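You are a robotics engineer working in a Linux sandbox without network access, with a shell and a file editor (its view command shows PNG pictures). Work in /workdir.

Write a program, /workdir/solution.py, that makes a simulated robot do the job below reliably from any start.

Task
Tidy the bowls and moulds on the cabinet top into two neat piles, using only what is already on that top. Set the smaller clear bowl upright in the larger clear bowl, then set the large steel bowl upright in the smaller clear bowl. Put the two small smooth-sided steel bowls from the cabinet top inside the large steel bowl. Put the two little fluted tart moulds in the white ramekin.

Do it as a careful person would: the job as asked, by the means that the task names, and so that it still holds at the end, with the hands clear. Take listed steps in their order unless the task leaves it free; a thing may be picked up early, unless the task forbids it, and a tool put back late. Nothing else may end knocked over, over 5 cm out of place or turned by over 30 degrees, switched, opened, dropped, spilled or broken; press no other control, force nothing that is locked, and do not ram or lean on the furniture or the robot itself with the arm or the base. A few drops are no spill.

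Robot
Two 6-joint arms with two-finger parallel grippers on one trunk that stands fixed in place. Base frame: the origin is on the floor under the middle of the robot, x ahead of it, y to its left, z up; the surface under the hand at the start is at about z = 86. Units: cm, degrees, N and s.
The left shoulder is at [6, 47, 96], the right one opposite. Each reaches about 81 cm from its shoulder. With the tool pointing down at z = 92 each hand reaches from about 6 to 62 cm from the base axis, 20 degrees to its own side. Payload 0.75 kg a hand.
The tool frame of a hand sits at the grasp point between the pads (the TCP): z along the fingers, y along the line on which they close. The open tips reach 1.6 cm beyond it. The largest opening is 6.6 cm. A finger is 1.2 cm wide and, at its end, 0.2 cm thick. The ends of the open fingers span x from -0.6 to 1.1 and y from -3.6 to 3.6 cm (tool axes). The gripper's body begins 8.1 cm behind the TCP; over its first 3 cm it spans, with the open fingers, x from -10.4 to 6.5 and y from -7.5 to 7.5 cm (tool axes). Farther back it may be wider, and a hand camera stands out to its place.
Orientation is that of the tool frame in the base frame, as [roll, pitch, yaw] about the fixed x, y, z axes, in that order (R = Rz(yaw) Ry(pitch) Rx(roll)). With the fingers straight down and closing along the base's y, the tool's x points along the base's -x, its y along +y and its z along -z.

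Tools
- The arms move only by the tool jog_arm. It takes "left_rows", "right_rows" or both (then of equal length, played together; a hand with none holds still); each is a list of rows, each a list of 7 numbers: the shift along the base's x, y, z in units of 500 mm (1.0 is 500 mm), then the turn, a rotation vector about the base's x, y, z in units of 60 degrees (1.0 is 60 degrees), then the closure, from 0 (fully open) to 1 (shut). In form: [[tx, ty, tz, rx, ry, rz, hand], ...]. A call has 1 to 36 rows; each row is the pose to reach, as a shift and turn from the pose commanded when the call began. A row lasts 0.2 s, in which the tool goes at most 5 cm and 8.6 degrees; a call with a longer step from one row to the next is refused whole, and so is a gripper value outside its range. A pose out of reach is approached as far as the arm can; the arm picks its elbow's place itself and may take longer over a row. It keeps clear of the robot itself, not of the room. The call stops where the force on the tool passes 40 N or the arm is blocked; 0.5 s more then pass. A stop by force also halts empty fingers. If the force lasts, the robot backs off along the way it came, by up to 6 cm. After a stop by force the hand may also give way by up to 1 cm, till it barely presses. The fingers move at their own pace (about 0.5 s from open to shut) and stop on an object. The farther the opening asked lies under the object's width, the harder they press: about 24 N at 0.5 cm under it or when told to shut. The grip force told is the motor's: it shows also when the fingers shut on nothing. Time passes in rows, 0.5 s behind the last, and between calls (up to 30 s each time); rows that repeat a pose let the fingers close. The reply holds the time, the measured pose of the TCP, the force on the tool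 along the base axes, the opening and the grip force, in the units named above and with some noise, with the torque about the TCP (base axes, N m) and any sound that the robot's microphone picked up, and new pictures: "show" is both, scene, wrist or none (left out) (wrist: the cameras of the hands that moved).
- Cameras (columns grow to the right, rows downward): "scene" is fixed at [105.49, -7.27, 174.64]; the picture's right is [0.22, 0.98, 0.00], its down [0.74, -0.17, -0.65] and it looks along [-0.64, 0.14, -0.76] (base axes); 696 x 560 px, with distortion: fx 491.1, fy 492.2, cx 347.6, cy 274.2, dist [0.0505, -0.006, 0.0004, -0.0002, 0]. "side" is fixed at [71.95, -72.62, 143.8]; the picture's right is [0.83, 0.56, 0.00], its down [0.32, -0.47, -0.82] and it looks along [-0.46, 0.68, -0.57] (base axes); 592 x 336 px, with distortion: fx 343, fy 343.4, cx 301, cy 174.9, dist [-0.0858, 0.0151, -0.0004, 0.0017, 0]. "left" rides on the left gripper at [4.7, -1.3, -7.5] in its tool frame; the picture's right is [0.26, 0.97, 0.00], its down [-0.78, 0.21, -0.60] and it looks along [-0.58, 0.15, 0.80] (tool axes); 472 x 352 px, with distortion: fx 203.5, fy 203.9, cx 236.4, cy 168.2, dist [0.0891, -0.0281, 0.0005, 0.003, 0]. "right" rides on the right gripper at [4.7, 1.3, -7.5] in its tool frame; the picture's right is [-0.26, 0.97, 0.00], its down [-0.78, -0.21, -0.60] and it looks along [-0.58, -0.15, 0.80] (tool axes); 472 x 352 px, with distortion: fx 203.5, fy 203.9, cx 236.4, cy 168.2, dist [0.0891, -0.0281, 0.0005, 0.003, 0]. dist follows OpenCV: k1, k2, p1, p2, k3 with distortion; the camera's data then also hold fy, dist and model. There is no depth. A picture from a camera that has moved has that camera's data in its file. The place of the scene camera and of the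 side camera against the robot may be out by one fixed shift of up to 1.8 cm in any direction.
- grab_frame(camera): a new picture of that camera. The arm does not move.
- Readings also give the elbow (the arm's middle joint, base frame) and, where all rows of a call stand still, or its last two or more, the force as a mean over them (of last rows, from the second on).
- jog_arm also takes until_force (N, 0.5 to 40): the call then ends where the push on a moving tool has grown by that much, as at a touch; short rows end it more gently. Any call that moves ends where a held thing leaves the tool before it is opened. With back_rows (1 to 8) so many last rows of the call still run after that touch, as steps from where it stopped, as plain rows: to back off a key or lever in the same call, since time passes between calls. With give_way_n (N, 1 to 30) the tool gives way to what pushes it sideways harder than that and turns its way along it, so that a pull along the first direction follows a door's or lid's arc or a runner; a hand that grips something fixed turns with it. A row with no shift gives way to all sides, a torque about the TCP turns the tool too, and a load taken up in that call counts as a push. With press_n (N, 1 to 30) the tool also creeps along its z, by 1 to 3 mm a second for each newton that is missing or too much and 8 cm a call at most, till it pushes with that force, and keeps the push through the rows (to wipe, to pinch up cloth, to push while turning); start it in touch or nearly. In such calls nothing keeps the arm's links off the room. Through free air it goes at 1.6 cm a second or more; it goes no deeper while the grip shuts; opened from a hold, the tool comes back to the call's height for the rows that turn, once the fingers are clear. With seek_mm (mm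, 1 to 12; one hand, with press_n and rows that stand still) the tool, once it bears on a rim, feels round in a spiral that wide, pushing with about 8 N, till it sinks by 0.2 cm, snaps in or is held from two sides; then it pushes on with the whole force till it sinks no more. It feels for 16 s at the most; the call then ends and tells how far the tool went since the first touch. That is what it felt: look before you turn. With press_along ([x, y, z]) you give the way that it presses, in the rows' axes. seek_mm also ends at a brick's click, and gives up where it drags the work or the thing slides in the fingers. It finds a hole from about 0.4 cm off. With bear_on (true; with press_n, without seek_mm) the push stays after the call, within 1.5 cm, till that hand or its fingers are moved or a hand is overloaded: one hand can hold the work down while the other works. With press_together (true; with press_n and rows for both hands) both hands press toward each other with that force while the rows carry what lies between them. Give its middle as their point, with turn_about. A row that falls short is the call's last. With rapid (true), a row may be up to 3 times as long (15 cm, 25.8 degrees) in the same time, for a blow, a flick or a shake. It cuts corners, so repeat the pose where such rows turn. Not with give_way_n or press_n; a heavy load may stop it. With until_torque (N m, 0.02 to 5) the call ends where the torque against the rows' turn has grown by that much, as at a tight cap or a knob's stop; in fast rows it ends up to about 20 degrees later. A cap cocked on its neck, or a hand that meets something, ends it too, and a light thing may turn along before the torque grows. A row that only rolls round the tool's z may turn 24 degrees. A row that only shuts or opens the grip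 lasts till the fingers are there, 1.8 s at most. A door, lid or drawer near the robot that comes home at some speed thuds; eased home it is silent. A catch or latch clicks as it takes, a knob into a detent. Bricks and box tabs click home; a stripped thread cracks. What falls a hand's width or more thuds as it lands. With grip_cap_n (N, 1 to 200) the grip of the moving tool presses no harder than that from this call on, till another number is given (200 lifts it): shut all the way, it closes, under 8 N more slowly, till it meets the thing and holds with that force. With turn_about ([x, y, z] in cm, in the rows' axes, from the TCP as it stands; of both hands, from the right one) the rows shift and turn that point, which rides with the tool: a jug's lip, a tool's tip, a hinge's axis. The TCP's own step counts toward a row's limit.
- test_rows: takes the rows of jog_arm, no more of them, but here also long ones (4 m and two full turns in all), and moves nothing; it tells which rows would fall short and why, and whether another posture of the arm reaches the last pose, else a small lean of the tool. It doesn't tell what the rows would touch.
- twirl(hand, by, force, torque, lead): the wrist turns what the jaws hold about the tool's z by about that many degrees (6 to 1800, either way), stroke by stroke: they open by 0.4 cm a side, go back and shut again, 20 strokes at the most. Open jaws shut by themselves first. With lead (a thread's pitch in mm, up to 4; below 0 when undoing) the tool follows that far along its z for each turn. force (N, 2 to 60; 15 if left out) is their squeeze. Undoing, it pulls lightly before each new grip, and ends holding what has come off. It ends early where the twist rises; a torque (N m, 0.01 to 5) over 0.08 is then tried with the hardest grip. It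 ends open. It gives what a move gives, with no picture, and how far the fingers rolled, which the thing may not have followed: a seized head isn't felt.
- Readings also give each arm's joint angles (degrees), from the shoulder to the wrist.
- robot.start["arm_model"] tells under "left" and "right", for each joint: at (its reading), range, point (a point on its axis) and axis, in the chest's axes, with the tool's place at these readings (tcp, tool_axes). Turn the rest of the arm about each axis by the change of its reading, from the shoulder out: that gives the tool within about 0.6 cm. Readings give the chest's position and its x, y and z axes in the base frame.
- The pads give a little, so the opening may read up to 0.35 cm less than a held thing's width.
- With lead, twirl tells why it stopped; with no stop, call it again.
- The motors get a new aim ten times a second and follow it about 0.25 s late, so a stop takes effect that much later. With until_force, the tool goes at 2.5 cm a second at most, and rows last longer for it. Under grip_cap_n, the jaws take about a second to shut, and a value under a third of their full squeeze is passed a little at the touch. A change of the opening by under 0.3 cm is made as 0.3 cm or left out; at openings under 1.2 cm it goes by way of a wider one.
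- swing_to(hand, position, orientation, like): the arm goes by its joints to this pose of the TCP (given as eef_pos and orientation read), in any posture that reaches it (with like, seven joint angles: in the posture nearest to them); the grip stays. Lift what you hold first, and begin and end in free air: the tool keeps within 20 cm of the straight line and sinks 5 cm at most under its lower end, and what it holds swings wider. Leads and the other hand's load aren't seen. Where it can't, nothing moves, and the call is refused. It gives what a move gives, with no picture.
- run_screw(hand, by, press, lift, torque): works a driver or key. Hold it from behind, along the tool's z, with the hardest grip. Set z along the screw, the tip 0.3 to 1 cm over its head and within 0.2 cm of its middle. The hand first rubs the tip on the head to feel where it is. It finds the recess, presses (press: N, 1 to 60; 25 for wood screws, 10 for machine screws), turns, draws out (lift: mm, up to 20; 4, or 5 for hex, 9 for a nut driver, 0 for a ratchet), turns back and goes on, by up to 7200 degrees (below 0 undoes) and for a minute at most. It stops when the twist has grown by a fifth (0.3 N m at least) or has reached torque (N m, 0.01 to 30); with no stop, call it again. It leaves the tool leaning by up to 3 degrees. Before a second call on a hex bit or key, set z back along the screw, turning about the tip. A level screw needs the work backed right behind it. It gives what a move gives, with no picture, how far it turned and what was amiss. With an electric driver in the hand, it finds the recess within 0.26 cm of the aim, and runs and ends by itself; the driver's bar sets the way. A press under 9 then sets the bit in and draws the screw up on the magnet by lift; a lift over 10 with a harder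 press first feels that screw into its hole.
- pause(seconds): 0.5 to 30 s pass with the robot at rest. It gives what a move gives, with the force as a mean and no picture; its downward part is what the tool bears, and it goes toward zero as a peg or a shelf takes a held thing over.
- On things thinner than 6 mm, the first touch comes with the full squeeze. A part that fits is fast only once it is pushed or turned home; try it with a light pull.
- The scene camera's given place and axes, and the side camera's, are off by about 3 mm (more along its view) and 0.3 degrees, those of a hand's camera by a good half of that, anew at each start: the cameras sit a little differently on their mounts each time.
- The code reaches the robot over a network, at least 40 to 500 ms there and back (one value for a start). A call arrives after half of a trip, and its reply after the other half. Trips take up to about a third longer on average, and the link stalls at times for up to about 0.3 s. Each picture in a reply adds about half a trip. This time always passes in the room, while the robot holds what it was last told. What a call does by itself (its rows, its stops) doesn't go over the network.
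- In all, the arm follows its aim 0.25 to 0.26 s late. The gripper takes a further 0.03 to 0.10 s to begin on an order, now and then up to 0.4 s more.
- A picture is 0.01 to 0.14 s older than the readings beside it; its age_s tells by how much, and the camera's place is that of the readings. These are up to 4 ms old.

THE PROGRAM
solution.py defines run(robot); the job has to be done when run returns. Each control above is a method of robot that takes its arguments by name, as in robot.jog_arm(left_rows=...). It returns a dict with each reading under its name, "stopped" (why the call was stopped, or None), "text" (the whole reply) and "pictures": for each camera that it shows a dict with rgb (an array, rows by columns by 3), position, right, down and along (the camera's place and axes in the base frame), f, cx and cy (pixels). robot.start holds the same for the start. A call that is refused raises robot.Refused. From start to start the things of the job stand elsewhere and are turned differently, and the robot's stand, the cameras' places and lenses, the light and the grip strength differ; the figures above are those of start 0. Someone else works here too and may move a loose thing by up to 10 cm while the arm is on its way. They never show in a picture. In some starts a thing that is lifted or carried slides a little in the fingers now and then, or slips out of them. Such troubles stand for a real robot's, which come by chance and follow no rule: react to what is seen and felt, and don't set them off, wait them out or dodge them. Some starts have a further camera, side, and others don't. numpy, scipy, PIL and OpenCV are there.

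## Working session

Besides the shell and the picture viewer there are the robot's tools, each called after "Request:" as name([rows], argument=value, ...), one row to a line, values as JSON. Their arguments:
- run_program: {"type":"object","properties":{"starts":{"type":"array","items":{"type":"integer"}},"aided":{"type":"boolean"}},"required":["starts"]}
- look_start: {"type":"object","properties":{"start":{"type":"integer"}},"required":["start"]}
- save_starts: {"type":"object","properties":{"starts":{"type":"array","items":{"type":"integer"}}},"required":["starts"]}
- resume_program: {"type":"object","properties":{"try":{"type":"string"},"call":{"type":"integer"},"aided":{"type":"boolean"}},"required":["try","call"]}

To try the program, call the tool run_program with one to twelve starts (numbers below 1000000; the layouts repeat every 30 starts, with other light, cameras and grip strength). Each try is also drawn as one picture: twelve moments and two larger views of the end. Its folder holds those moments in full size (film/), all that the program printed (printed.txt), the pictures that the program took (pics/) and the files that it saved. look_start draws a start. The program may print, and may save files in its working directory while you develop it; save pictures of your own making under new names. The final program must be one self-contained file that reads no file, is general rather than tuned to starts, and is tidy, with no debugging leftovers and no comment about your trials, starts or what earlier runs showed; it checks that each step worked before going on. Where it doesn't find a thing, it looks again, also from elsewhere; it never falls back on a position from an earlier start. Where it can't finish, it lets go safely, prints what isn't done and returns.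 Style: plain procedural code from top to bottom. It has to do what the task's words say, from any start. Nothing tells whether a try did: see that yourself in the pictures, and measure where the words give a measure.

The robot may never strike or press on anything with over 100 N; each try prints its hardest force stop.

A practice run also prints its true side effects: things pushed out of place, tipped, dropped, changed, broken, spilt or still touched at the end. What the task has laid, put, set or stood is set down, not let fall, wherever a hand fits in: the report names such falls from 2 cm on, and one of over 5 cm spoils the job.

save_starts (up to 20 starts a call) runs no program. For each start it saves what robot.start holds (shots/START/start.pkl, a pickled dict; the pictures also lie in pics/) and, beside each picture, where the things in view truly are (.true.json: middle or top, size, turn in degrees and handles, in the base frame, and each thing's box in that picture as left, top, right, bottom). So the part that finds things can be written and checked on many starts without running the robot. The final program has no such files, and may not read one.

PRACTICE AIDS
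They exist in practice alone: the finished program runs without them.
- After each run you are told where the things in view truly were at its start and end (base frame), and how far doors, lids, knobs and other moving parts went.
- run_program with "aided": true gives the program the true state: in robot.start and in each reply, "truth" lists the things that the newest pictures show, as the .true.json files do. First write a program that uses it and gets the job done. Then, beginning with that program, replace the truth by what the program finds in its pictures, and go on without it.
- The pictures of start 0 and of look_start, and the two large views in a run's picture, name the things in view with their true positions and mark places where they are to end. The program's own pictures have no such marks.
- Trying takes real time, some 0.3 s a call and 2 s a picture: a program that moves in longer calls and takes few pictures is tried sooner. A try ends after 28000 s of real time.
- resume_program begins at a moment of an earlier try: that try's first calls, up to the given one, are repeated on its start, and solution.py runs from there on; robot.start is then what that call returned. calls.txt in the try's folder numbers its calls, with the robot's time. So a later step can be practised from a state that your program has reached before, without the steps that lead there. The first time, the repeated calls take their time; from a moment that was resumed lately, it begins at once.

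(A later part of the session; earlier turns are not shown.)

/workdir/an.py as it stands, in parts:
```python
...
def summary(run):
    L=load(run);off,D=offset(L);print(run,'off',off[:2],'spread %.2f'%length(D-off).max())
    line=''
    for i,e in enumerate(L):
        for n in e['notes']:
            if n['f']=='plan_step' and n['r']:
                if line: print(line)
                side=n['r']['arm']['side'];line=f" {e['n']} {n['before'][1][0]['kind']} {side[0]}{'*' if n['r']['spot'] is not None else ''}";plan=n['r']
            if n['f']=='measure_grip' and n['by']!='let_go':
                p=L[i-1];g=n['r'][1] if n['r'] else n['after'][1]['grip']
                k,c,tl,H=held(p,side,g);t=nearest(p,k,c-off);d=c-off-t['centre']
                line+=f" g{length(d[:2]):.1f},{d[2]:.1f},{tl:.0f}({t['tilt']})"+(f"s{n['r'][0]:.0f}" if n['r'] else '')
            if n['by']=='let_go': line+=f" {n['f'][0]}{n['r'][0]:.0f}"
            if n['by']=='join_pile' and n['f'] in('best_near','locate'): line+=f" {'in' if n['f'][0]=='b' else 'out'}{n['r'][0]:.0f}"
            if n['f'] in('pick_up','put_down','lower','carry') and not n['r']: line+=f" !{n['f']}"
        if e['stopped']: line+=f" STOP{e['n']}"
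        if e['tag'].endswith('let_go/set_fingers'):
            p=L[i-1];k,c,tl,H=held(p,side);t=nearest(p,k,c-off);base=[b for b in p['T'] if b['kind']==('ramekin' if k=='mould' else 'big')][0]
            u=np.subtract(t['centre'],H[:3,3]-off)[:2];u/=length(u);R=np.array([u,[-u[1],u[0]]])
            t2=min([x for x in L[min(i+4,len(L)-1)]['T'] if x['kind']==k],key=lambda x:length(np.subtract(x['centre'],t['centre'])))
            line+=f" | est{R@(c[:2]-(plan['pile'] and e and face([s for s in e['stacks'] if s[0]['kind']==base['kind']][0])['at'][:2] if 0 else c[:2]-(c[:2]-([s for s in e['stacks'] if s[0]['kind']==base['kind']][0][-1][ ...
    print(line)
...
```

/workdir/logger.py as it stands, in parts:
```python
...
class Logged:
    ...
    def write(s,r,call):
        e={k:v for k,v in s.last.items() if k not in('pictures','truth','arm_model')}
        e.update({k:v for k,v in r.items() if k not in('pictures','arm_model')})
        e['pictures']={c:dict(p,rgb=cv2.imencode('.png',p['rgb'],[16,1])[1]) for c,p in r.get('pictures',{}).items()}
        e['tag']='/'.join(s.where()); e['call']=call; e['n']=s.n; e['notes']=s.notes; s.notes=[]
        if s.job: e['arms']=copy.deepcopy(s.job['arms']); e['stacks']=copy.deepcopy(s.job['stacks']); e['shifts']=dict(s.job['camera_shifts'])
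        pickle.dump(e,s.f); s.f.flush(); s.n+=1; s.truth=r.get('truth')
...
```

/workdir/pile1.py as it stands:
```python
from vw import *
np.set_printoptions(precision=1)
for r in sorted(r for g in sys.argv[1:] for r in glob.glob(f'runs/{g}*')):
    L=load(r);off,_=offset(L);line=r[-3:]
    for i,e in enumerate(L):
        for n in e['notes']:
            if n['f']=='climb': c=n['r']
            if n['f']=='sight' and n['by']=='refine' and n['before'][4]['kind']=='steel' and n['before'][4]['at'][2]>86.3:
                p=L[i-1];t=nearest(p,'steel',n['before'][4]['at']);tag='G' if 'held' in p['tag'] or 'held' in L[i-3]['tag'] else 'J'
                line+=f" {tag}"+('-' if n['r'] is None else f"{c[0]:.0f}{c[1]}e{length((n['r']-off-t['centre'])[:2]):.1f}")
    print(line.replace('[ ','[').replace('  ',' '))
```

Request:
run_program(starts=[41,42,44,46,48,49,53,54,55,57,59,61], aided=true)

```text
start 41: the program ran to its end; ended at 409 s after 218 calls; force stops 0; side effects: none; picture: runs/010_start41/film.png
truly, at the start (base frame, cm): clear bowl middle [56.8, 27.0, 89.4], turned 111.0 degrees; glass bowl top [53.0, -2.0, 86.4], turned 90.0 degrees; issue bowl middle [58.8, -24.7, 89.0], turned 173.0 degrees; glass bowl top [56.8, 27.0, 86.4], turned 111.0 degrees; small steel bowl middle [33.5, 5.6, 87.7], turned -89.0 degrees; store bowl top [58.8, -24.7, 86.4], turned 173.0 degrees; small steel bowl middle [33.3, 18.7, 87.7], turned -70.0 degrees; tart mould middle [34.5, -4.4, 87.4], turned 172.0 degrees; ramekin top [33.4, -14.6, 86.4], turned 41.0 degrees; tart mould middle [32.4, -26.4, 87.4], turned 92.0 degrees; ramekin middle [33.6, -14.5, 88.5], turned 41.0 degrees; clear bowl middle [53.0, -2.0, 90.0], turned 90.0 degrees
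truly, at the end (base frame, cm): clear bowl middle [53.0, -1.8, 89.8], turned 57.0 degrees; glass bowl top [52.9, -2.2, 86.4], turned 92.0 degrees; issue bowl middle [53.4, -1.8, 89.8], turned 169.0 degrees; glass bowl top [53.0, -1.8, 86.8], turned 57.0 degrees; small steel bowl middle [53.1, -1.9, 88.9], turned -156.0 degrees; store bowl top [53.4, -1.8, 87.2], turned 169.0 degrees; small steel bowl middle [52.7, -1.8, 92.1], turned -110.0 degrees; tart mould middle [33.0, -14.6, 87.8], turned 83.0 degrees; ramekin top [33.2, -14.7, 86.4], turned 41.0 degrees; tart mould middle [33.0, -14.6, 89.3], turned 88.0 degrees; ramekin middle [33.4, -14.6, 88.5], turned 41.0 degrees; tea towel middle [57.1, -54.9, 86.1], its own corners [[74.8, -75.7, 86.1], [71.7, -33.5, 86.1], [40.1, -34.8, 86.1], [43.2, -77.0, 86.2]], 100% lying open; baking cabinet drawer nine middle [44.9, -46.0, 71.1], slid to 0.0 (shut 0.0, open 36.8)
truly, parts that move: baking cabinet drawer nine slides from 0 (shut) to 368 (open) mm: 0 at the start, 0 to 0 on the way, 0 at the end; baking cabinet drawer one slides from 0 (shut) to 368 (open) mm: 0 at the start, 0 to 0 on the way, 0 at the end; baking cabinet drawer five slides from 0 (shut) to 368 (open) mm: 0 at the start, 0 to 0 on the way, 0 at the end; baking cabinet drawer two slides from 0 (shut) to 368 (open) mm: 0 at the start, 0 to 0 on the way, 0 at the end; baking cabinet drawer six slides from 0 (shut) to 368 (open) mm: 0 at the start, 0 to 0 on the way, 0 at the end

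start 42: the program ran to its end; ended at 254 s after 170 calls; force stops 0; side effects: none; picture: runs/010_start42/film.png
truly, at the start (base frame, cm): clear bowl middle [63.0, 31.1, 89.4], turned -46.0 degrees; glass bowl top [53.0, 3.0, 86.4], turned 90.0 degrees; issue bowl middle [61.8, -19.8, 89.0], turned -25.0 degrees; glass bowl top [63.0, 31.1, 86.4], turned -46.0 degrees; small steel bowl middle [33.0, 13.7, 87.7], turned -170.0 degrees; store bowl top [61.8, -19.8, 86.4], turned -25.0 degrees; small steel bowl middle [37.0, 26.3, 87.7], turned -106.0 degrees; tart mould middle [33.3, 2.3, 87.4], turned -160.0 degrees; ramekin top [36.3, -9.1, 86.4], turned 117.0 degrees; tart mould middle [34.3, -19.4, 87.4], turned -178.0 degrees; ramekin middle [36.2, -8.9, 88.5], turned 117.0 degrees; clear bowl middle [53.0, 3.0, 90.0], turned 90.0 degrees; baking cabinet drawer five middle [44.9, 1.0, 71.1], slid to 0.0 (shut 0.0, open 36.8)
truly, at the end (base frame, cm): clear bowl middle [53.1, 2.9, 89.8], turned -90.0 degrees; glass bowl top [52.9, 3.2, 86.4], turned 90.0 degrees; issue bowl middle [53.3, 3.1, 89.8], turned -21.0 degrees; glass bowl top [53.1, 2.9, 86.8], turned -90.0 degrees; small steel bowl middle [53.3, 3.0, 88.9], turned -129.0 degrees; store bowl top [53.3, 3.1, 87.2], turned -21.0 degrees; small steel bowl middle [52.8, 2.5, 92.2], turned -111.0 degrees; tart mould middle [36.1, -9.1, 89.3], turned -166.0 degrees; ramekin top [36.1, -9.2, 86.4], turned 116.0 degrees; tart mould middle [36.1, -9.2, 87.8], turned -151.0 degrees; tea towel middle [57.1, -49.9, 86.1], its own corners [[74.8, -70.7, 86.1], [71.7, -28.5, 86.1], [40.1, -29.8, 86.1], [43.2, -72.0, 86.2]], 100% lying open; baking cabinet drawer nine middle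 [44.9, -41.0, 71.1], slid to 0.0 (shut 0.0, open 36.8)
truly, parts that move: baking cabinet drawer five slides from 0 (shut) to 368 (open) mm: 0 at the start, 0 to 0 on the way, 0 at the end; baking cabinet drawer one slides from 0 (shut) to 368 (open) mm: 0 at the start, 0 to 0 on the way, 0 at the end; baking cabinet drawer nine slides from 0 (shut) to 368 (open) mm: 0 at the start, 0 to 0 on the way, 0 at the end; baking cabinet drawer six slides from 0 (shut) to 368 (open) mm: 0 at the start, 0 to 0 on the way, 0 at the end

start 44: the program ran to its end; ended at 300 s after 193 calls; force stops 0; side effects: none; picture: runs/010_start44/film.png
truly, at the start (base frame, cm): clear bowl middle [54.7, 23.9, 89.4], turned 166.0 degrees; glass bowl top [53.0, -2.0, 86.4], turned 90.0 degrees; issue bowl middle [51.7, -20.3, 89.0], turned 90.0 degrees; glass bowl top [54.7, 23.9, 86.4], turned 166.0 degrees; small steel bowl middle [36.2, 10.1, 87.7], turned 111.0 degrees; store bowl top [51.7, -20.3, 86.4], turned 90.0 degrees; small steel bowl middle [36.5, 28.3, 87.7], turned 9.0 degrees; tart mould middle [32.1, -1.1, 87.4], turned -67.0 degrees; ramekin top [33.1, -21.9, 86.4], turned 5.0 degrees; tart mould middle [36.4, -35.5, 87.4], turned -179.0 degrees; ramekin middle [33.3, -21.9, 88.5], turned 5.0 degrees; clear bowl middle [53.0, -2.0, 90.0], turned 90.0 degrees; baking cabinet drawer five middle [44.9, -4.0, 71.1], slid to 0.0 (shut 0.0, open 36.8)
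truly, at the end (base frame, cm): clear bowl middle [53.0, -1.9, 89.8], turned 164.0 degrees; glass bowl top [53.0, -2.0, 86.4], turned 90.0 degrees; issue bowl middle [53.2, -2.2, 89.8], turned 108.0 degrees; glass bowl top [53.0, -1.9, 86.8], turned 164.0 degrees; small steel bowl middle [53.2, -2.0, 88.9], turned 52.0 degrees; store bowl top [53.2, -2.2, 87.2], turned 108.0 degrees; small steel bowl middle [53.1, -2.5, 92.1], turned -42.0 degrees; tart mould middle [33.4, -22.0, 89.7], turned 119.0 degrees; ramekin top [33.4, -22.1, 86.4], turned 13.0 degrees; tart mould middle [33.3, -22.2, 87.8], turned 34.0 degrees; ramekin middle [33.6, -22.1, 88.5], turned 13.0 degrees; tea towel middle [57.1, -54.9, 86.1], its own corners [[74.8, -75.7, 86.1], [71.7, -33.4, 86.1], [40.1, -34.7, 86.1], [43.2, -77.0, 86.2]], 100% lying open; baking cabinet drawer nine middle [44.9, -46.0, 71.1], slid to 0.0 (shut 0.0, open 36.8)
truly, parts that move: baking cabinet drawer five slides from 0 (shut) to 368 (open) mm: 0 at the start, 0 to 0 on the way, 0 at the end; baking cabinet drawer one slides from 0 (shut) to 368 (open) mm: 0 at the start, 0 to 0 on the way, 0 at the end; baking cabinet drawer nine slides from 0 (shut) to 368 (open) mm: 0 at the start, 0 to 0 on the way, 0 at the end

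start 46: the program ran to its end; ended at 329 s after 194 calls; force stops 0; side effects: none; picture: runs/010_start46/film.png
truly, at the start (base frame, cm): clear bowl middle [54.3, 31.1, 89.4], turned 22.0 degrees; glass bowl top [58.5, 2.1, 86.4], turned 177.0 degrees; issue bowl middle [54.6, -19.0, 89.0], turned 71.0 degrees; glass bowl top [54.3, 31.1, 86.4], turned 22.0 degrees; small steel bowl middle [35.4, 14.0, 87.7], turned 16.0 degrees; store bowl top [54.6, -19.0, 86.4], turned 71.0 degrees; small steel bowl middle [35.0, 26.8, 87.7], turned 45.0 degrees; tart mould middle [35.9, 3.5, 87.4], turned 136.0 degrees; ramekin top [33.6, -9.2, 86.4], turned -110.0 degrees; tart mould middle [35.3, -20.5, 87.4], turned 55.0 degrees; ramekin middle [33.5, -9.4, 88.5], turned -110.0 degrees; clear bowl middle [58.5, 2.1, 90.0], turned 177.0 degrees
truly, at the end (base frame, cm): clear bowl middle [58.5, 1.9, 89.8], turned -25.0 degrees; issue bowl middle [58.6, 2.1, 89.8], turned 63.0 degrees; small steel bowl middle [58.7, 2.0, 88.9], turned -26.0 degrees; small steel bowl middle [57.8, 2.1, 92.1], turned 4.0 degrees; tart mould middle [33.2, -9.0, 89.3], turned 130.0 degrees; ramekin top [33.3, -8.8, 86.4], turned -112.0 degrees; tart mould middle [33.2, -8.9, 87.8], turned 68.0 degrees; tea towel middle [57.1, -49.9, 86.1], its own corners [[74.8, -70.7, 86.1], [71.7, -28.5, 86.1], [40.1, -29.8, 86.1], [43.2, -72.0, 86.2]], 100% lying open; baking cabinet drawer one middle [44.9, 43.0, 71.1], slid to 0.0 (shut 0.0, open 36.8)
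truly, parts that move: baking cabinet drawer one slides from 0 (shut) to 368 (open) mm: 0 at the start, 0 to 0 on the way, 0 at the end; baking cabinet drawer nine slides from 0 (shut) to 368 (open) mm: 0 at the start, 0 to 0 on the way, 0 at the end; baking cabinet drawer five slides from 0 (shut) to 368 (open) mm: 0 at the start, 0 to 0 on the way, 0 at the end; baking cabinet drawer six slides from 0 (shut) to 368 (open) mm: 0 at the start, 0 to 0 on the way, 0 at the end
A small steel bowl was set into its pile, but could not be made out there.

start 48: the program ran to its end; ended at 235 s after 182 calls; force stops 0; side effects: none; picture: runs/010_start48/film.png
truly, at the start (base frame, cm): clear bowl middle [66.7, 28.5, 89.4], turned -126.0 degrees; glass bowl top [53.0, 3.0, 86.4], turned 90.0 degrees; issue bowl middle [58.7, -19.3, 89.0], turned 62.0 degrees; glass bowl top [66.7, 28.5, 86.4], turned -126.0 degrees; small steel bowl middle [36.0, 11.4, 87.7], turned 47.0 degrees; store bowl top [58.7, -19.3, 86.4], turned 62.0 degrees; small steel bowl middle [40.2, 25.4, 87.7], turned -125.0 degrees; tart mould middle [32.3, -0.1, 87.4], turned 69.0 degrees; ramekin top [36.0, -10.0, 86.4], turned 90.0 degrees; tart mould middle [34.0, -21.0, 87.4], turned 28.0 degrees; ramekin middle [36.0, -9.8, 88.5], turned 90.0 degrees; clear bowl middle [53.0, 3.0, 90.0], turned 90.0 degrees
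truly, at the end (base frame, cm): clear bowl middle [53.1, 2.6, 89.8], turned -130.0 degrees; glass bowl top [53.0, 2.9, 86.4], turned 90.0 degrees; issue bowl middle [53.5, 2.4, 89.8], turned 61.0 degrees; glass bowl top [53.1, 2.6, 86.8], turned -130.0 degrees; small steel bowl middle [53.6, 2.6, 88.9], turned 80.0 degrees; store bowl top [53.5, 2.4, 87.2], turned 61.0 degrees; small steel bowl middle [53.4, 2.4, 92.0], turned -165.0 degrees; tart mould middle [36.1, -10.1, 87.8], turned 67.0 degrees; ramekin top [36.1, -10.0, 86.4], turned 92.0 degrees; tart mould middle [36.0, -10.1, 89.3], turned 5.0 degrees; tea towel middle [57.1, -49.9, 86.1], its own corners [[74.8, -70.7, 86.1], [71.7, -28.5, 86.1], [40.1, -29.8, 86.1], [43.2, -72.0, 86.2]], 100% lying open
truly, parts that move: baking cabinet drawer one slides from 0 (shut) to 368 (open) mm: 0 at the start, 0 to 0 on the way, 0 at the end; baking cabinet drawer nine slides from 0 (shut) to 368 (open) mm: 0 at the start, 0 to 0 on the way, 0 at the end; baking cabinet drawer five slides from 0 (shut) to 368 (open) mm: 0 at the start, 0 to 0 on the way, 0 at the end

start 49: the program ran to its end; ended at 258 s after 168 calls; force stops 0; side effects: none; picture: runs/010_start49/film.png
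truly, at the start (base frame, cm): clear bowl middle [62.4, 19.5, 89.4], turned -177.0 degrees; glass bowl top [53.0, -2.0, 86.4], turned 90.0 degrees; issue bowl middle [56.8, -24.1, 89.0], turned -58.0 degrees; glass bowl top [62.4, 19.5, 86.4], turned -177.0 degrees; small steel bowl middle [33.0, 9.1, 87.7], turned 4.0 degrees; store bowl top [56.8, -24.1, 86.4], turned -58.0 degrees; small steel bowl middle [37.3, 34.0, 87.7], turned -91.0 degrees; tart mould middle [33.6, -1.7, 87.4], turned -14.0 degrees; ramekin top [33.5, -12.4, 86.4], turned 89.0 degrees; tart mould middle [40.3, -26.3, 87.4], turned 114.0 degrees; ramekin middle [33.5, -12.2, 88.5], turned 89.0 degrees; clear bowl middle [53.0, -2.0, 90.0], turned 90.0 degrees; baking cabinet drawer five middle [44.9, -4.0, 71.1], slid to 0.0 (shut 0.0, open 36.8)
truly, at the end (base frame, cm): clear bowl middle [53.6, -2.4, 89.8], turned 129.0 degrees; glass bowl top [53.4, -2.2, 86.4], turned 91.0 degrees; issue bowl middle [53.6, -2.8, 89.8], turned -67.0 degrees; glass bowl top [53.6, -2.4, 86.8], turned 129.0 degrees; small steel bowl middle [53.7, -2.9, 88.9], turned -75.0 degrees; store bowl top [53.6, -2.8, 87.2], turned -67.0 degrees; small steel bowl middle [54.4, -2.1, 92.2], turned -125.0 degrees; tart mould middle [33.3, -12.2, 87.8], turned 73.0 degrees; ramekin top [33.5, -12.2, 86.4], turned 90.0 degrees; tart mould middle [33.2, -12.2, 89.3], turned 136.0 degrees; ramekin middle [33.5, -12.0, 88.5], turned 90.0 degrees; tea towel middle [57.1, -54.9, 86.1], its own corners [[74.8, -75.7, 86.1], [71.7, -33.4, 86.1], [40.1, -34.7, 86.1], [43.2, -77.0, 86.2]], 100% lying open; baking cabinet drawer nine middle [44.9, -46.0, 71.1], slid to 0.0 (shut 0.0, open 36.8)
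truly, parts that move: baking cabinet drawer five slides from 0 (shut) to 368 (open) mm: 0 at the start, 0 to 0 on the way, 0 at the end; baking cabinet drawer one slides from 0 (shut) to 368 (open) mm: 0 at the start, 0 to 0 on the way, 0 at the end; baking cabinet drawer nine slides from 0 (shut) to 368 (open) mm: 0 at the start, 0 to 0 on the way, 0 at the end; baking cabinet drawer two slides from 0 (shut) to 368 (open) mm: 0 at the start, 0 to 0 on the way, 0 at the end; baking cabinet drawer six slides from 0 (shut) to 368 (open) mm: 0 at the start, 0 to 0 on the way, 0 at the end
A small steel bowl was set into its pile, but could not be made out there.

start 53: the program ran to its end; ended at 309 s after 195 calls; force stops 0; side effects: none; picture: runs/010_start53/film.png
truly, at the start (base frame, cm): clear bowl middle [62.9, 25.7, 89.4], turned -178.0 degrees; glass bowl top [53.0, 3.0, 86.4], turned 90.0 degrees; issue bowl middle [55.7, -15.9, 89.0], turned 4.0 degrees; glass bowl top [62.9, 25.7, 86.4], turned -178.0 degrees; small steel bowl middle [32.7, 27.2, 87.7], turned -180.0 degrees; store bowl top [55.7, -15.9, 86.4], turned 4.0 degrees; small steel bowl middle [39.5, 38.2, 87.7], turned -124.0 degrees; tart mould middle [37.5, 9.5, 87.4], turned -116.0 degrees; ramekin top [36.6, -5.0, 86.4], turned -169.0 degrees; tart mould middle [32.3, -19.7, 87.4], turned 103.0 degrees; ramekin middle [36.4, -5.0, 88.5], turned -169.0 degrees; clear bowl middle [53.0, 3.0, 90.0], turned 90.0 degrees; baking cabinet drawer five middle [44.9, 1.0, 71.1], slid to 0.0 (shut 0.0, open 36.8)
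truly, at the end (base frame, cm): clear bowl middle [53.1, 2.5, 89.8], turned 129.0 degrees; glass bowl top [53.0, 2.8, 86.4], turned 89.0 degrees; issue bowl middle [53.5, 2.4, 89.8], turned 3.0 degrees; glass bowl top [53.1, 2.5, 86.8], turned 129.0 degrees; small steel bowl middle [53.3, 2.5, 88.9], turned 135.0 degrees; store bowl top [53.5, 2.4, 87.2], turned 3.0 degrees; small steel bowl middle [52.7, 2.1, 92.2], turned -149.0 degrees; tart mould middle [36.4, -5.4, 87.8], turned -117.0 degrees; ramekin top [36.3, -5.3, 86.4], turned -162.0 degrees; tart mould middle [36.4, -5.4, 89.3], turned 59.0 degrees; tea towel middle [57.1, -49.9, 86.1], its own corners [[74.8, -70.7, 86.1], [71.7, -28.5, 86.1], [40.1, -29.8, 86.1], [43.2, -72.0, 86.2]], 100% lying open; baking cabinet drawer nine middle [44.9, -41.0, 71.1], slid to 0.0 (shut 0.0, open 36.8)
truly, parts that move: baking cabinet drawer five slides from 0 (shut) to 368 (open) mm: 0 at the start, 0 to 0 on the way, 0 at the end; baking cabinet drawer one slides from 0 (shut) to 368 (open) mm: 0 at the start, 0 to 0 on the way, 0 at the end; baking cabinet drawer nine slides from 0 (shut) to 368 (open) mm: 0 at the start, 0 to 0 on the way, 0 at the end; baking cabinet drawer two slides from 0 (shut) to 368 (open) mm: 0 at the start, 0 to 0 on the way, 0 at the end

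start 54: the program ran to its end; ended at 314 s after 252 calls; force stops 0; side effects: none; picture: runs/010_start54/film.png
truly, at the start (base frame, cm): clear bowl middle [56.3, 21.6, 89.4], turned -47.0 degrees; glass bowl top [53.0, -2.0, 86.4], turned 90.0 degrees; issue bowl middle [52.9, -20.0, 89.0], turned -92.0 degrees; glass bowl top [56.3, 21.6, 86.4], turned -47.0 degrees; small steel bowl middle [36.0, 8.3, 87.7], turned -95.0 degrees; store bowl top [52.9, -20.0, 86.4], turned -92.0 degrees; small steel bowl middle [34.7, 19.6, 87.7], turned 91.0 degrees; tart mould middle [33.0, -2.5, 87.4], turned 39.0 degrees; ramekin top [32.9, -17.0, 86.4], turned 167.0 degrees; tart mould middle [39.2, -28.1, 87.4], turned 53.0 degrees; ramekin middle [32.7, -17.0, 88.5], turned 167.0 degrees; clear bowl middle [53.0, -2.0, 90.0], turned 90.0 degrees; baking cabinet drawer five middle [44.9, -4.0, 71.1], slid to 0.0 (shut 0.0, open 36.8)
truly, at the end (base frame, cm): clear bowl middle [52.8, -2.0, 89.8], turned -61.0 degrees; glass bowl top [53.0, -1.9, 86.4], turned 88.0 degrees; issue bowl middle [52.7, -2.3, 89.8], turned -91.0 degrees; glass bowl top [52.8, -2.0, 86.8], turned -61.0 degrees; small steel bowl middle [52.5, -2.5, 88.9], turned -153.0 degrees; store bowl top [52.7, -2.3, 87.2], turned -91.0 degrees; small steel bowl middle [52.7, -2.3, 92.0], turned 72.0 degrees; tart mould middle [33.1, -17.7, 89.3], turned -164.0 degrees; ramekin top [33.1, -17.6, 86.4], turned 163.0 degrees; tart mould middle [33.1, -17.7, 87.8], turned 84.0 degrees; ramekin middle [32.9, -17.5, 88.5], turned 163.0 degrees; tea towel middle [57.1, -54.9, 86.1], its own corners [[74.8, -75.7, 86.1], [71.7, -33.5, 86.1], [40.1, -34.8, 86.1], [43.2, -77.0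, 86.2]], 100% lying open; baking cabinet drawer nine middle [44.9, -46.0, 71.1], slid to 0.0 (shut 0.0, open 36.8)
truly, parts that move: baking cabinet drawer five slides from 0 (shut) to 368 (open) mm: 0 at the start, 0 to 0 on the way, 0 at the end; baking cabinet drawer nine slides from 0 (shut) to 368 (open) mm: 0 at the start, 0 to 0 on the way, 0 at the end; baking cabinet drawer one slides from 0 (shut) to 368 (open) mm: 0 at the start, 0 to 0 on the way, 0 at the end

start 55: the program ran to its end; ended at 347 s after 190 calls; force stops 0; side effects: none; picture: runs/010_start55/film.png
truly, at the start (base frame, cm): clear bowl middle [53.9, 21.4, 89.4], turned -107.0 degrees; glass bowl top [57.5, -1.7, 86.4], turned -173.0 degrees; issue bowl middle [62.4, -24.9, 89.0], turned -68.0 degrees; glass bowl top [53.9, 21.4, 86.4], turned -107.0 degrees; small steel bowl middle [33.7, 6.2, 87.7], turned -2.0 degrees; store bowl top [62.4, -24.9, 86.4], turned -68.0 degrees; small steel bowl middle [34.2, 20.9, 87.7], turned -161.0 degrees; tart mould middle [31.2, -3.4, 87.4], turned -90.0 degrees; ramekin top [34.2, -15.2, 86.4], turned 149.0 degrees; tart mould middle [43.3, -26.4, 87.4], turned 31.0 degrees; ramekin middle [34.0, -15.1, 88.5], turned 149.0 degrees; clear bowl middle [57.5, -1.7, 90.0], turned -173.0 degrees
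truly, at the end (base frame, cm): clear bowl middle [57.2, -1.9, 89.8], turned -123.0 degrees; glass bowl top [57.5, -1.7, 86.4], turned -173.0 degrees; issue bowl middle [57.3, -2.1, 89.8], turned -89.0 degrees; glass bowl top [57.2, -1.9, 86.8], turned -123.0 degrees; small steel bowl middle [57.4, -1.9, 88.9], turned 18.0 degrees; store bowl top [57.3, -2.1, 87.2], turned -89.0 degrees; small steel bowl middle [56.9, -2.2, 92.1], turned -153.0 degrees; tart mould middle [34.1, -15.3, 89.3], turned -159.0 degrees; ramekin top [34.1, -15.2, 86.4], turned 147.0 degrees; tart mould middle [34.1, -15.3, 87.8], turned -109.0 degrees; ramekin middle [34.0, -15.1, 88.5], turned 147.0 degrees; tea towel middle [57.1, -54.9, 86.1], its own corners [[74.8, -75.7, 86.1], [71.7, -33.5, 86.1], [40.1, -34.8, 86.1], [43.2, -77.0, 86.2]], 100% lying open; baking cabinet drawer nine middle [44.9, -46.0, 71.1], slid to 0.0 (shut 0.0, open 36.8)
truly, parts that move: baking cabinet drawer nine slides from 0 (shut) to 368 (open) mm: 0 at the start, 0 to 0 on the way, 0 at the end; baking cabinet drawer one slides from 0 (shut) to 368 (open) mm: 0 at the start, 0 to 0 on the way, 0 at the end; baking cabinet drawer five slides from 0 (shut) to 368 (open) mm: 0 at the start, 0 to 0 on the way, 0 at the end; baking cabinet drawer six slides from 0 (shut) to 368 (open) mm: 0 at the start, 0 to 0 on the way, 0 at the end

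start 57: the program ran to its end; ended at 402 s after 239 calls; force stops 0; side effects: none; picture: runs/010_start57/film.png
truly, at the start (base frame, cm): clear bowl middle [57.4, 24.3, 89.4], turned 147.0 degrees; glass bowl top [55.4, -2.0, 86.4], turned -169.0 degrees; issue bowl middle [56.8, -23.9, 89.0], turned -168.0 degrees; glass bowl top [57.4, 24.3, 86.4], turned 147.0 degrees; small steel bowl middle [36.7, 21.7, 87.7], turned 175.0 degrees; store bowl top [56.8, -23.9, 86.4], turned -168.0 degrees; small steel bowl middle [39.2, 32.0, 87.7], turned -90.0 degrees; tart mould middle [32.0, -3.4, 87.4], turned -146.0 degrees; ramekin top [34.9, -23.1, 86.4], turned -124.0 degrees; tart mould middle [32.0, -37.7, 87.4], turned 126.0 degrees; ramekin middle [34.8, -23.3, 88.5], turned -124.0 degrees; clear bowl middle [55.4, -2.0, 90.0], turned -169.0 degrees
truly, at the end (base frame, cm): clear bowl middle [55.9, -2.2, 89.8], turned 139.0 degrees; glass bowl top [55.6, -2.0, 86.4], turned -168.0 degrees; issue bowl middle [55.7, -2.2, 89.8], turned -172.0 degrees; glass bowl top [55.9, -2.2, 86.8], turned 139.0 degrees; small steel bowl middle [55.5, -2.0, 88.9], turned 133.0 degrees; store bowl top [55.7, -2.2, 87.2], turned -172.0 degrees; small steel bowl middle [54.7, -1.5, 92.2], turned -131.0 degrees; tart mould middle [34.9, -23.1, 89.3], turned 126.0 degrees; ramekin top [35.1, -23.0, 86.4], turned -123.0 degrees; tart mould middle [34.9, -23.1, 87.8], turned -49.0 degrees; ramekin middle [35.0, -23.2, 88.5], turned -123.0 degrees; tea towel middle [57.1, -54.9, 86.1], its own corners [[74.8, -75.7, 86.1], [71.7, -33.5, 86.1], [40.1, -34.8, 86.1], [43.2, -77.0, 86.2]], 100% lying open; baking cabinet drawer nine middle [44.9,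 -46.0, 71.1], slid to 0.0 (shut 0.0, open 36.8)
truly, parts that move: baking cabinet drawer nine slides from 0 (shut) to 368 (open) mm: 0 at the start, 0 to 0 on the way, 0 at the end; baking cabinet drawer one slides from 0 (shut) to 368 (open) mm: 0 at the start, 0 to 0 on the way, 0 at the end; baking cabinet drawer five slides from 0 (shut) to 368 (open) mm: 0 at the start, 0 to 0 on the way, 0 at the end; baking cabinet drawer two slides from 0 (shut) to 368 (open) mm: 0 at the start, 0 to 0 on the way, 0 at the end; baking cabinet drawer six slides from 0 (shut) to 368 (open) mm: 0 at the start, 0 to 0 on the way, 0 at the end; baking cabinet drawer ten slides from 0 (shut) to 368 (open) mm: 0 at the start, 0 to 0 on the way, 0 at the end

start 59: the program ran to its end; ended at 347 s after 226 calls; force stops 0; side effects: none; picture: runs/010_start59/film.png
truly, at the start (base frame, cm): clear bowl middle [56.2, 30.1, 89.4], turned 39.0 degrees; glass bowl top [62.2, 4.9, 86.4], turned 173.0 degrees; issue bowl middle [61.4, -21.1, 89.0], turned -81.0 degrees; glass bowl top [56.2, 30.1, 86.4], turned 39.0 degrees; small steel bowl middle [33.1, 7.8, 87.7], turned -170.0 degrees; store bowl top [61.4, -21.1, 86.4], turned -81.0 degrees; small steel bowl middle [32.6, 24.4, 87.7], turned -100.0 degrees; tart mould middle [32.0, -6.2, 87.4], turned -168.0 degrees; ramekin top [46.7, -14.0, 86.4], turned -29.0 degrees; tart mould middle [35.4, -25.3, 87.4], turned 141.0 degrees; ramekin middle [46.9, -14.1, 88.5], turned -29.0 degrees; clear bowl middle [62.2, 4.9, 90.0], turned 173.0 degrees; baking cabinet drawer five middle [44.9, -4.0, 71.1], slid to 0.0 (shut 0.0, open 36.8)
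truly, at the end (base frame, cm): clear bowl middle [62.4, 5.0, 89.8], turned 12.0 degrees; glass bowl top [62.2, 4.9, 86.4], turned 173.0 degrees; issue bowl middle [62.8, 5.1, 89.8], turned -33.0 degrees; glass bowl top [62.4, 5.0, 86.8], turned 12.0 degrees; small steel bowl middle [62.5, 5.1, 88.9], turned -175.0 degrees; store bowl top [62.8, 5.1, 87.2], turned -33.0 degrees; small steel bowl middle [62.5, 4.8, 92.1], turned -115.0 degrees; tart mould middle [46.6, -14.4, 89.6], turned 168.0 degrees; ramekin top [46.5, -14.2, 86.4], turned -28.0 degrees; tart mould middle [46.7, -14.4, 87.8], turned 88.0 degrees; tea towel middle [57.1, -54.9, 86.1], its own corners [[74.8, -75.7, 86.1], [71.7, -33.5, 86.1], [40.1, -34.8, 86.1], [43.2, -77.0, 86.2]], 100% lying open; baking cabinet drawer nine middle [44.9, -46.0, 71.1], slid to 0.0 (shut 0.0, open 36.8)
truly, parts that move: baking cabinet drawer five slides from 0 (shut) to 368 (open) mm: 0 at the start, 0 to 0 on the way, 0 at the end; baking cabinet drawer one slides from 0 (shut) to 368 (open) mm: 0 at the start, 0 to 0 on the way, 0 at the end; baking cabinet drawer nine slides from 0 (shut) to 368 (open) mm: 0 at the start, 0 to 0 on the way, 0 at the end; baking cabinet drawer six slides from 0 (shut) to 368 (open) mm: 0 at the start, 0 to 0 on the way, 0 at the end; baking cabinet drawer two slides from 0 (shut) to 368 (open) mm: 0 at the start, 0 to 0 on the way, 0 at the end

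start 61: the program ran to its end; ended at 261 s after 178 calls; force stops 4, the hardest at 40 N; side effects: none; picture: runs/010_start61/film.png
truly, at the start (base frame, cm): clear bowl middle [69.3, 17.8, 89.4], turned 172.0 degrees; glass bowl top [58.5, -4.6, 86.4], turned 6.0 degrees; issue bowl middle [66.3, -29.3, 89.0], turned -1.0 degrees; glass bowl top [69.3, 17.8, 86.4], turned 172.0 degrees; small steel bowl middle [41.0, 3.2, 87.7], turned 90.0 degrees; store bowl top [66.3, -29.3, 86.4], turned -1.0 degrees; small steel bowl middle [51.3, 14.6, 87.7], turned -2.0 degrees; tart mould middle [42.0, -6.0, 87.4], turned -56.0 degrees; ramekin top [40.1, -18.4, 86.4], turned -148.0 degrees; tart mould middle [40.0, -42.8, 87.4], turned -39.0 degrees; ramekin middle [39.9, -18.5, 88.5], turned -148.0 degrees; clear bowl middle [58.5, -4.6, 90.0], turned 6.0 degrees
truly, at the end (base frame, cm): clear bowl middle [58.8, -4.5, 89.8], turned 175.0 degrees; glass bowl top [58.7, -4.6, 86.4], turned 6.0 degrees; issue bowl middle [58.8, -4.5, 89.8], turned 55.0 degrees; glass bowl top [58.8, -4.5, 86.8], turned 175.0 degrees; small steel bowl middle [59.0, -4.4, 88.9], turned 17.0 degrees; store bowl top [58.8, -4.5, 87.2], turned 55.0 degrees; small steel bowl middle [59.0, -4.5, 92.1], turned -30.0 degrees; tart mould middle [40.1, -18.6, 87.8], turned -62.0 degrees; ramekin top [39.9, -18.7, 86.4], turned -150.0 degrees; tart mould middle [40.1, -18.6, 89.3], turned 11.0 degrees; ramekin middle [39.7, -18.8, 88.5], turned -150.0 degrees; tea towel middle [62.1, -59.9, 86.1], its own corners [[79.8, -80.7, 86.1], [76.7, -38.5, 86.1], [45.1, -39.8, 86.1], [48.2, -82.0, 86.2]], 100% lying open
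truly, parts that move: baking cabinet drawer one slides from 0 (shut) to 368 (open) mm: 0 at the start, 0 to 0 on the way, 0 at the end; baking cabinet drawer five slides from 0 (shut) to 368 (open) mm: 0 at the start, 0 to 0 on the way, 0 at the end; baking cabinet drawer six slides from 0 (shut) to 368 (open) mm: 0 at the start, 0 to 0 on the way, 0 at the end; baking cabinet drawer nine slides from 0 (shut) to 368 (open) mm: 0 at the start, 0 to 0 on the way, 0 at the end; baking cabinet drawer ten slides from 0 (shut) to 368 (open) mm: 0 at the start, 0 to 0 on the way, 0 at the end
```

```bash
cd /workdir; export OMP_NUM_THREADS=1 OPENBLAS_NUM_THREADS=1; sed -i "s/n\['before'\]\[4\]/face(n['before'][3])/g" tr.py pile1.py; python3 - <<'E'
s=open('an.py').read()
a=s.index('            line+=f" | est');b=s.index('    print(line)\nif')
s=s[:a]+'''            line+=f" | {R@np.subtract(t['centre'],base['centre'])[:2]}t{t['tilt']} f{t['centre'][2]-t2['centre'][2]:.1f} t{t2['tilt']}".replace('[ ','[').replace('  ',' ')\n'''+s[b:]
open('an.py','w').write(s)
E
python3 an.py 010
```

```text
runs/010_start41 off [-0.   0.8] spread 0.48
 14 mid l !pick_up
 39 mid l g0.8,0.2,2(3)s7 g0.3,0.3,11(12)s13 | [-0.3 0.1]t13 f0.8 t0 m-7 b4 in6 out-inf
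 68 steel r g0.4,-0.2,1(3)s12 g0.0,-0.2,6(7)s8 | [0.1 0.4]t9 f0.5 t0 m-1 b21 in13 out-inf
 100 cup r g0.1,-0.2,2(2)s12 g0.1,-0.0,10(8)s5 | [0.2 0.3]t10 f0.5 t0 m-5 b8 in1 out-inf
 130 cup l g0.6,-0.1,1(3)s10 g0.6,0.4,2(1)s-3 | [-0.1 0.2]t2 f0.3 t9 m-7 b3 in-2 out-inf
 159 mould r g0.2,-0.0,7(2)s26 g0.3,-0.0,23(21)s17 | [-0.1 -0. ]t25 f0.7 t0 m-7 b10 in11 out-inf
 188 mould r g0.2,-0.1,1(1)s16 g0.2,-0.1,5(3)s12 | [0.4 -0.1]t6 f1.3 t6 m-11 b7 in10 out-inf
runs/010_start42 off [0.2 0.3] spread 0.28
 13 mid l g0.7,0.1,1(2)s19 g0.7,0.1,3(6)s17 | [-0.3 0.1]t10 f0.7 t0 m6 b12 in12 out-inf
 38 steel r g0.7,-0.2,4(3)s11 g0.3,-0.4,13(12)s14 | [0.4 -0.5]t12 f0.7 t0 m7 b24 in16 out-inf
 66 cup l g0.4,-0.5,2(4)s16 g0.4,-0.3,10(13)s0 | [0.5 -0. ]t12 f0.7 t0 m-1 b6 in1 out-inf
 94 cup l g0.4,-0.4,1(2)s15 g0.4,-0.2,1(4)s-1 | [-0.2 -0.8]t2 f0.1 t10 m-5 b4 in4 out-inf
 117 mould r g0.3,0.1,2(1)s11 g0.4,0.1,27(28)s0 | [-0.4 -0.2]t27 f0.8 t0 m-5 b7 in9 out-inf
 142 mould r g0.3,-0.0,3(1)s11 g0.3,0.1,4(3)s2 | [0.2 -0.2]t6 f0.8 t3 m-8 b9 in9 out-inf
runs/010_start44 off [ 0.2 -0.6] spread 0.50
 14 mid l g0.5,0.1,2(2)s18 g0.4,0.1,12(12)s10 | [-0.4 -0.1]t12 f0.8 t0 m-8 b6 in10 out-inf
 45 steel r g0.6,-0.6,2(1)s23 g0.4,-0.4,8(7)s12 | [0.2 -0. ]t6 f0.8 t0 m-6 b20 in18 out-inf
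 74 cup r g0.2,0.2,2(2)s11 g0.3,0.1,11(11)s14 | [0.4 0. ]t13 f0.9 t0 m-5 b5 in0 out-inf
 104 cup l g0.3,-0.1,5(6)s9 g0.5,-0.0,0(3)s-1 | [-0.1 -0.5]t3 f0.1 t4 m-9 b4 in-1 out-inf
 136 mould r g0.1,0.1,2(4)s24 g0.5,-0.3,21(20)s4 | [-0.2 0.1]t21 f0.6 t0 m-5 b7 in5 out-inf
 164 mould r g0.3,0.1,2(3)s9 g0.8,0.0,5(7)s5 | [0.3 -0.2]t6 f0.4 t21 m-8 b-1 in2 out-inf
runs/010_start46 off [-1.  0.] spread 0.36
 14 mid l g0.2,0.0,3(2)s20 g0.6,0.4,12(14)s7 | [-0.6 0.5]t14 f0.9 t0 m-8 b11 in13 out-inf
 45 steel r g0.2,-0.2,4(2)s31 g0.3,-0.1,9(8)s21 | [0.7 -0.4]t11 f0.6 t0 m9 b26 in25 out-inf
 75 cup l g0.3,-0.2,5(1)s23 g0.3,-0.1,14(17)s8 | [0.3 0.9]t20 f1.0 t0 m3 b3 in6 out-inf
 106 cup l g0.2,-0.2,3(1)s13 g0.3,0.2,2(5)s2 | [-0.3 0.3]t6 f0.6 t8 m-5 b3 in-4 out-inf
 136 mould r g0.3,-0.1,2(2)s13 g0.3,-0.2,27(28)s11 | [-0.1 -0.1]t25 f1.8 t0 m-7 b6 in10 out-inf
 166 mould l g0.1,-0.2,5(2)s10 g0.1,-0.0,6(4)s7 | [-0.2 0.2]t4 f0.6 t10 m-9 b6 in8 out-inf
runs/010_start48 off [-0.3  1.2] spread 0.31
 14 mid l g0.8,-0.0,2(2)s19 g1.1,0.0,10(11)s5 | [0.2 -0.8]t11 f0.7 t0 m-2 b9 in9 out-inf
 43 steel r g0.5,-0.2,5(5)s27 g0.5,0.0,12(9)s22 | [0.9 -0.7]t7 f0.7 t0 m6 b29 in20 out-inf
 72 cup l g0.3,-0.1,2(2)s19 g0.2,0.1,10(14)s-0 | [0.5 -0.7]t13 f0.6 t0 m-1 b7 in-1 out-inf
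 101 cup l g0.2,0.2,2(1)s20 g0.3,0.1,2(1)s8 | [0.3 1.1]t4 f0.3 t12 m-2 b2 in8 out-inf
 128 mould r g0.3,-0.1,3(4)s9 g0.3,-0.4,25(26)s1 | [-0.5 -0.2]t26 f0.9 t0 m-5 b8 in9 out-inf
 156 mould r g0.1,-0.2,3(1)s22 g0.2,-0.2,5(4)s7 | [0.5 -0.2]t3 f1.1 t12 m-11 b6 in5 out-inf
runs/010_start49 off [ 0.7 -0.4] spread 0.34
 13 mid l !pick_up
 20 mid l g0.6,-0.5,1(2)s2 g0.3,-0.8,10(7)s2 | [0.1 -0.1]t7 f1.4 t0 m-1 b-1 in5 out-inf
 47 steel r g0.7,-0.2,3(5)s8 g0.2,0.1,5(7)s9 | [1.1 -0.3]t7 f0.8 t0 m-5 b21 in15 out-inf
 73 cup r g0.3,-0.0,1(3)s18 g0.4,-0.1,9(11)s2 | [1.2 -0. ]t9 f0.4 t0 m-4 b7 in6 out-inf
 97 cup l g0.5,-0.3,1(1)s6 g0.5,-0.4,2(1)s4 | [0.1 0.4]t1 f0.1 t22 m-1 b1 in-2 out-inf
 121 mould r g0.5,-0.0,2(2)s4 g0.2,-0.4,24(27)s3 | [-0.4 -0.3]t26 f1.1 t0 m-5 b4 in11 out-inf
 145 mould r g0.6,-0.3,5(2)s5 g0.5,-0.2,5(4)s3 | [-0. -0.2]t4 f1.2 t10 m-5 b4 in7 out-inf
runs/010_start53 off [-0.4 -0.2] spread 0.29
 14 mid l g0.8,-0.1,2(3)s14 g1.3,-0.1,10(10)s24 | [-0. -0.1]t10 f0.7 t0 m2 b13 in12 out-inf
 46 steel r g0.6,-0.1,2(3)s19 g0.7,-0.0,11(11)s31 | [0.7 -0.3]t12 f1.0 t0 m6 b31 in26 out-inf
 75 cup l g0.1,0.2,1(3)s21 g0.7,0.1,15(14)s10 | [0.4 0.3]t13 f0.6 t0 m6 b6 in6 out-inf
 105 cup l g0.4,-0.1,2(2)s18 g0.3,-0.1,1(4)s0 | [-0.5 -0.8]t3 f0.3 t10 m-8 b2 in1 out-inf
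 138 mould r g0.3,-0.2,3(4)s22 g0.2,-0.3,22(22)s5 | [-0.1 -0.1]t19 f1.0 t0 m-5 b10 in8 out-inf
 169 mould r g0.1,-0.2,2(1)s18 g0.1,-0.1,4(7)s1 | [0.4 -0.4]t5 f0.8 t9 m-9 b7 in7 out-inf
runs/010_start54 off [ 1.  -0.1] spread 0.30
 14 mid l g1.0,0.1,3(3)s24 g1.2,0.2,10(10)s8 | [-0.2 -0. ]t10 f0.7 t0 m3 b15 in18 out-inf
 43 steel r g0.9,-0.5,2(2)s23 g0.8,-0.7,6(2)s14 | [0.9 0.2]t1 f-0.3 t9 m8 b11 in26 out-inf
 73 cup r g0.8,-0.7,1(1)s0 g0.6,-0.4,8(8)s5 | [0.2 -0.8]t12 f1.1 t0 m-5 b12 in2 out-inf
 106 cup l g0.2,-0.2,3(3)s17 g0.4,0.2,1(1)s6 | [0.7 -0.3]t2 f0.3 t9 m-3 b2 in5 out-inf
 136 mould r g0.9,0.1,0(2)s1 !put_down g0.9,0.1,0(2)s-3 | [2.1 12.8]t1 f0.0 t0 m-6 b2
 165 mould r g0.7,0.2,0(1)s1 !put_down g0.6,0.2,0(2)s-1 | [1.1 12.9]t2 f0.0 t0 m-7 b7
 191 mould r g0.4,-0.1,4(1)s19 g0.2,-0.3,26(29)s2 | [-0.1 -0.8]t31 f0.9 t0 m-6 b7 in10 out-inf
 222 mould r g0.5,0.1,6(2)s18 g0.6,-0.1,3(4)s7 | [-0.1 -0.2]t4 f1.0 t6 m-6 b7 in9 out-inf
runs/010_start55 off [-0.9  0.5] spread 0.46
 13 mid l g0.9,-0.2,2(1)s8 g0.6,-0.0,14(13)s4 | [-0.4 -0.2]t13 f1.2 t0 m3 b4 in7 out-inf
 40 steel r g1.0,-0.4,3(4)s11 g0.7,-0.1,12(10)s21 | [-0.1 -0.4]t10 f0.6 t0 m9 b19 in19 out-inf
 66 cup r g0.4,-0.4,3(3)s7 g0.3,-0.1,11(12)s3 | [0. 0.1]t18 f1.3 t0 m3 b5 in4 out-inf
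 94 cup l g0.1,-0.0,4(11)s15 g0.2,0.0,1(8)s6 | [0.4 -1.2]t11 f0.7 t5 m-5 b2 in10 out-inf
 122 mould r g0.3,-0.2,1(1)s5 g0.7,-0.4,21(22)s2 | [-0.1 0.4]t24 f1.1 t0 m-5 b8 in13 out-inf
 166 mould r g0.3,-0.2,1(1)s9 g0.4,0.3,4(3)s2 | [0.3 0.3]t4 f0.8 t5 m-5 b10 in8 out-inf
runs/010_start57 off [-1.1  1.2] spread 0.42
 14 mid l g0.2,0.1,2(3)s9 !put_down g0.5,0.3,1(1)s6 | [7.1 26. ]t0 f0.0 t0 m4 b7
 44 mid l g0.5,-0.4,1(2)s5 g0.8,-0.4,13(11)s6 | [0.1 -0.7]t11 f1.6 t0 m-1 b2 in3 out-inf
 77 steel r g0.9,-0.3,6(3)s18 g0.8,-0.2,10(7)s11 | [0.6 -0.3]t5 f0.3 t0 m9 b24 in17 out-inf
 107 cup l g0.3,-0.2,2(2)s15 g0.1,-0.2,15(16)s7 !lower g0.2,-0.1,16(19)s12 | [0.8 0.2]t19 f0.9 t0 m0 b4 in6 out-inf
 148 cup l g0.3,-0.1,2(2)s11 g0.2,-0.0,3(1)s3 | [-0.1 -0.9]t5 f0.4 t12 m-2 b1 in3 out-inf
 181 mould r g0.4,-0.2,0(1)s15 g0.2,-0.2,23(24)s17 | [-0.2 -0.2]t25 f0.7 t0 m-5 b9 in9 out-inf
 212 mould r g0.3,-0.2,2(2)s8 g0.3,-0.3,4(5)s5 | [0. 0.]t5 f0.8 t9 m-9 b4 in5 out-inf
runs/010_start59 off [ 0.1 -0.8] spread 0.29
 14 mid l g0.6,0.1,1(1)s20 g0.6,0.0,13(13)s11 | [-0.5 0.3]t14 f0.9 t0 m-1 b17 in23 out-inf
 43 steel r* g0.2,-0.0,3(3)s21 g0.4,-0.0,3(1)s19 | [-18.3  5.6]t2 f0.2 t0 m14 b23
 71 steel l g1.0,-0.2,4(0)s14 g0.7,-0.2,12(10)s23 | [0.3 -0.2]t12 f0.7 t0 m5 b30 in25 out-inf
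 101 cup l g0.5,-0.1,4(1)s17 g0.8,-0.1,12(16)s8 | [-0.5 0.2]t22 f0.9 t0 m4 b3 in6 out-inf
 133 cup l g0.7,-0.1,2(9)s12 g0.8,-0.0,1(15)s4 | [0. -0.4]t17 f0.9 t2 m-10 b3 in7 out-inf
 164 mould r g0.2,-0.1,2(3)s10 g0.1,-0.1,28(27)s2 | [-0.3 -0.1]t24 f1.1 t0 m-7 b9 in7 out-inf
 193 mould r g0.3,-0.1,1(2)s8 g0.2,-0.1,5(8)s4 | [0. 0.]t6 f0.7 t12 m-10 b3 in9 out-inf
runs/010_start61 off [-1.4  1. ] spread 0.44
 13 mid l g0.5,-0.1,3(4)s8 g0.5,-0.3,12(13)s5 | [-0.3 -0.5]t15 f1.1 t0 m2 b10 in5 out-inf
 39 steel r g0.8,-0.4,4(4)s12 g0.5,-0.2,7(8)s9 | [-0.6 0. ]t12 f1.0 t0 m-8 b14 in13 out-inf
 64 cup r g0.3,0.1,1(1)s9 g0.4,-0.1,13(14)s0 | [0.4 0.2]t16 f0.7 t0 m-5 b9 in1 out-inf
 89 cup l g0.5,0.0,1(2)s14 g0.6,-0.1,2(4)s8 STOP104 !lower g0.5,0.2,1(5)s9 STOP113 STOP114 STOP118 | [0.1 0.4]t8 f0.0 t11 m1 b2 in6 out-inf
 130 mould r g0.3,0.1,1(2)s0 g0.2,0.0,25(25)s2 | [-0.2 0.1]t27 f0.7 t0 m-4 b7 in7 out-inf
 154 mould r g0.2,-0.2,1(2)s11 g0.2,-0.0,3(4)s1 | [0.5 -0.1]t4 f0.7 t3 m-7 b6 in5 out-inf
```

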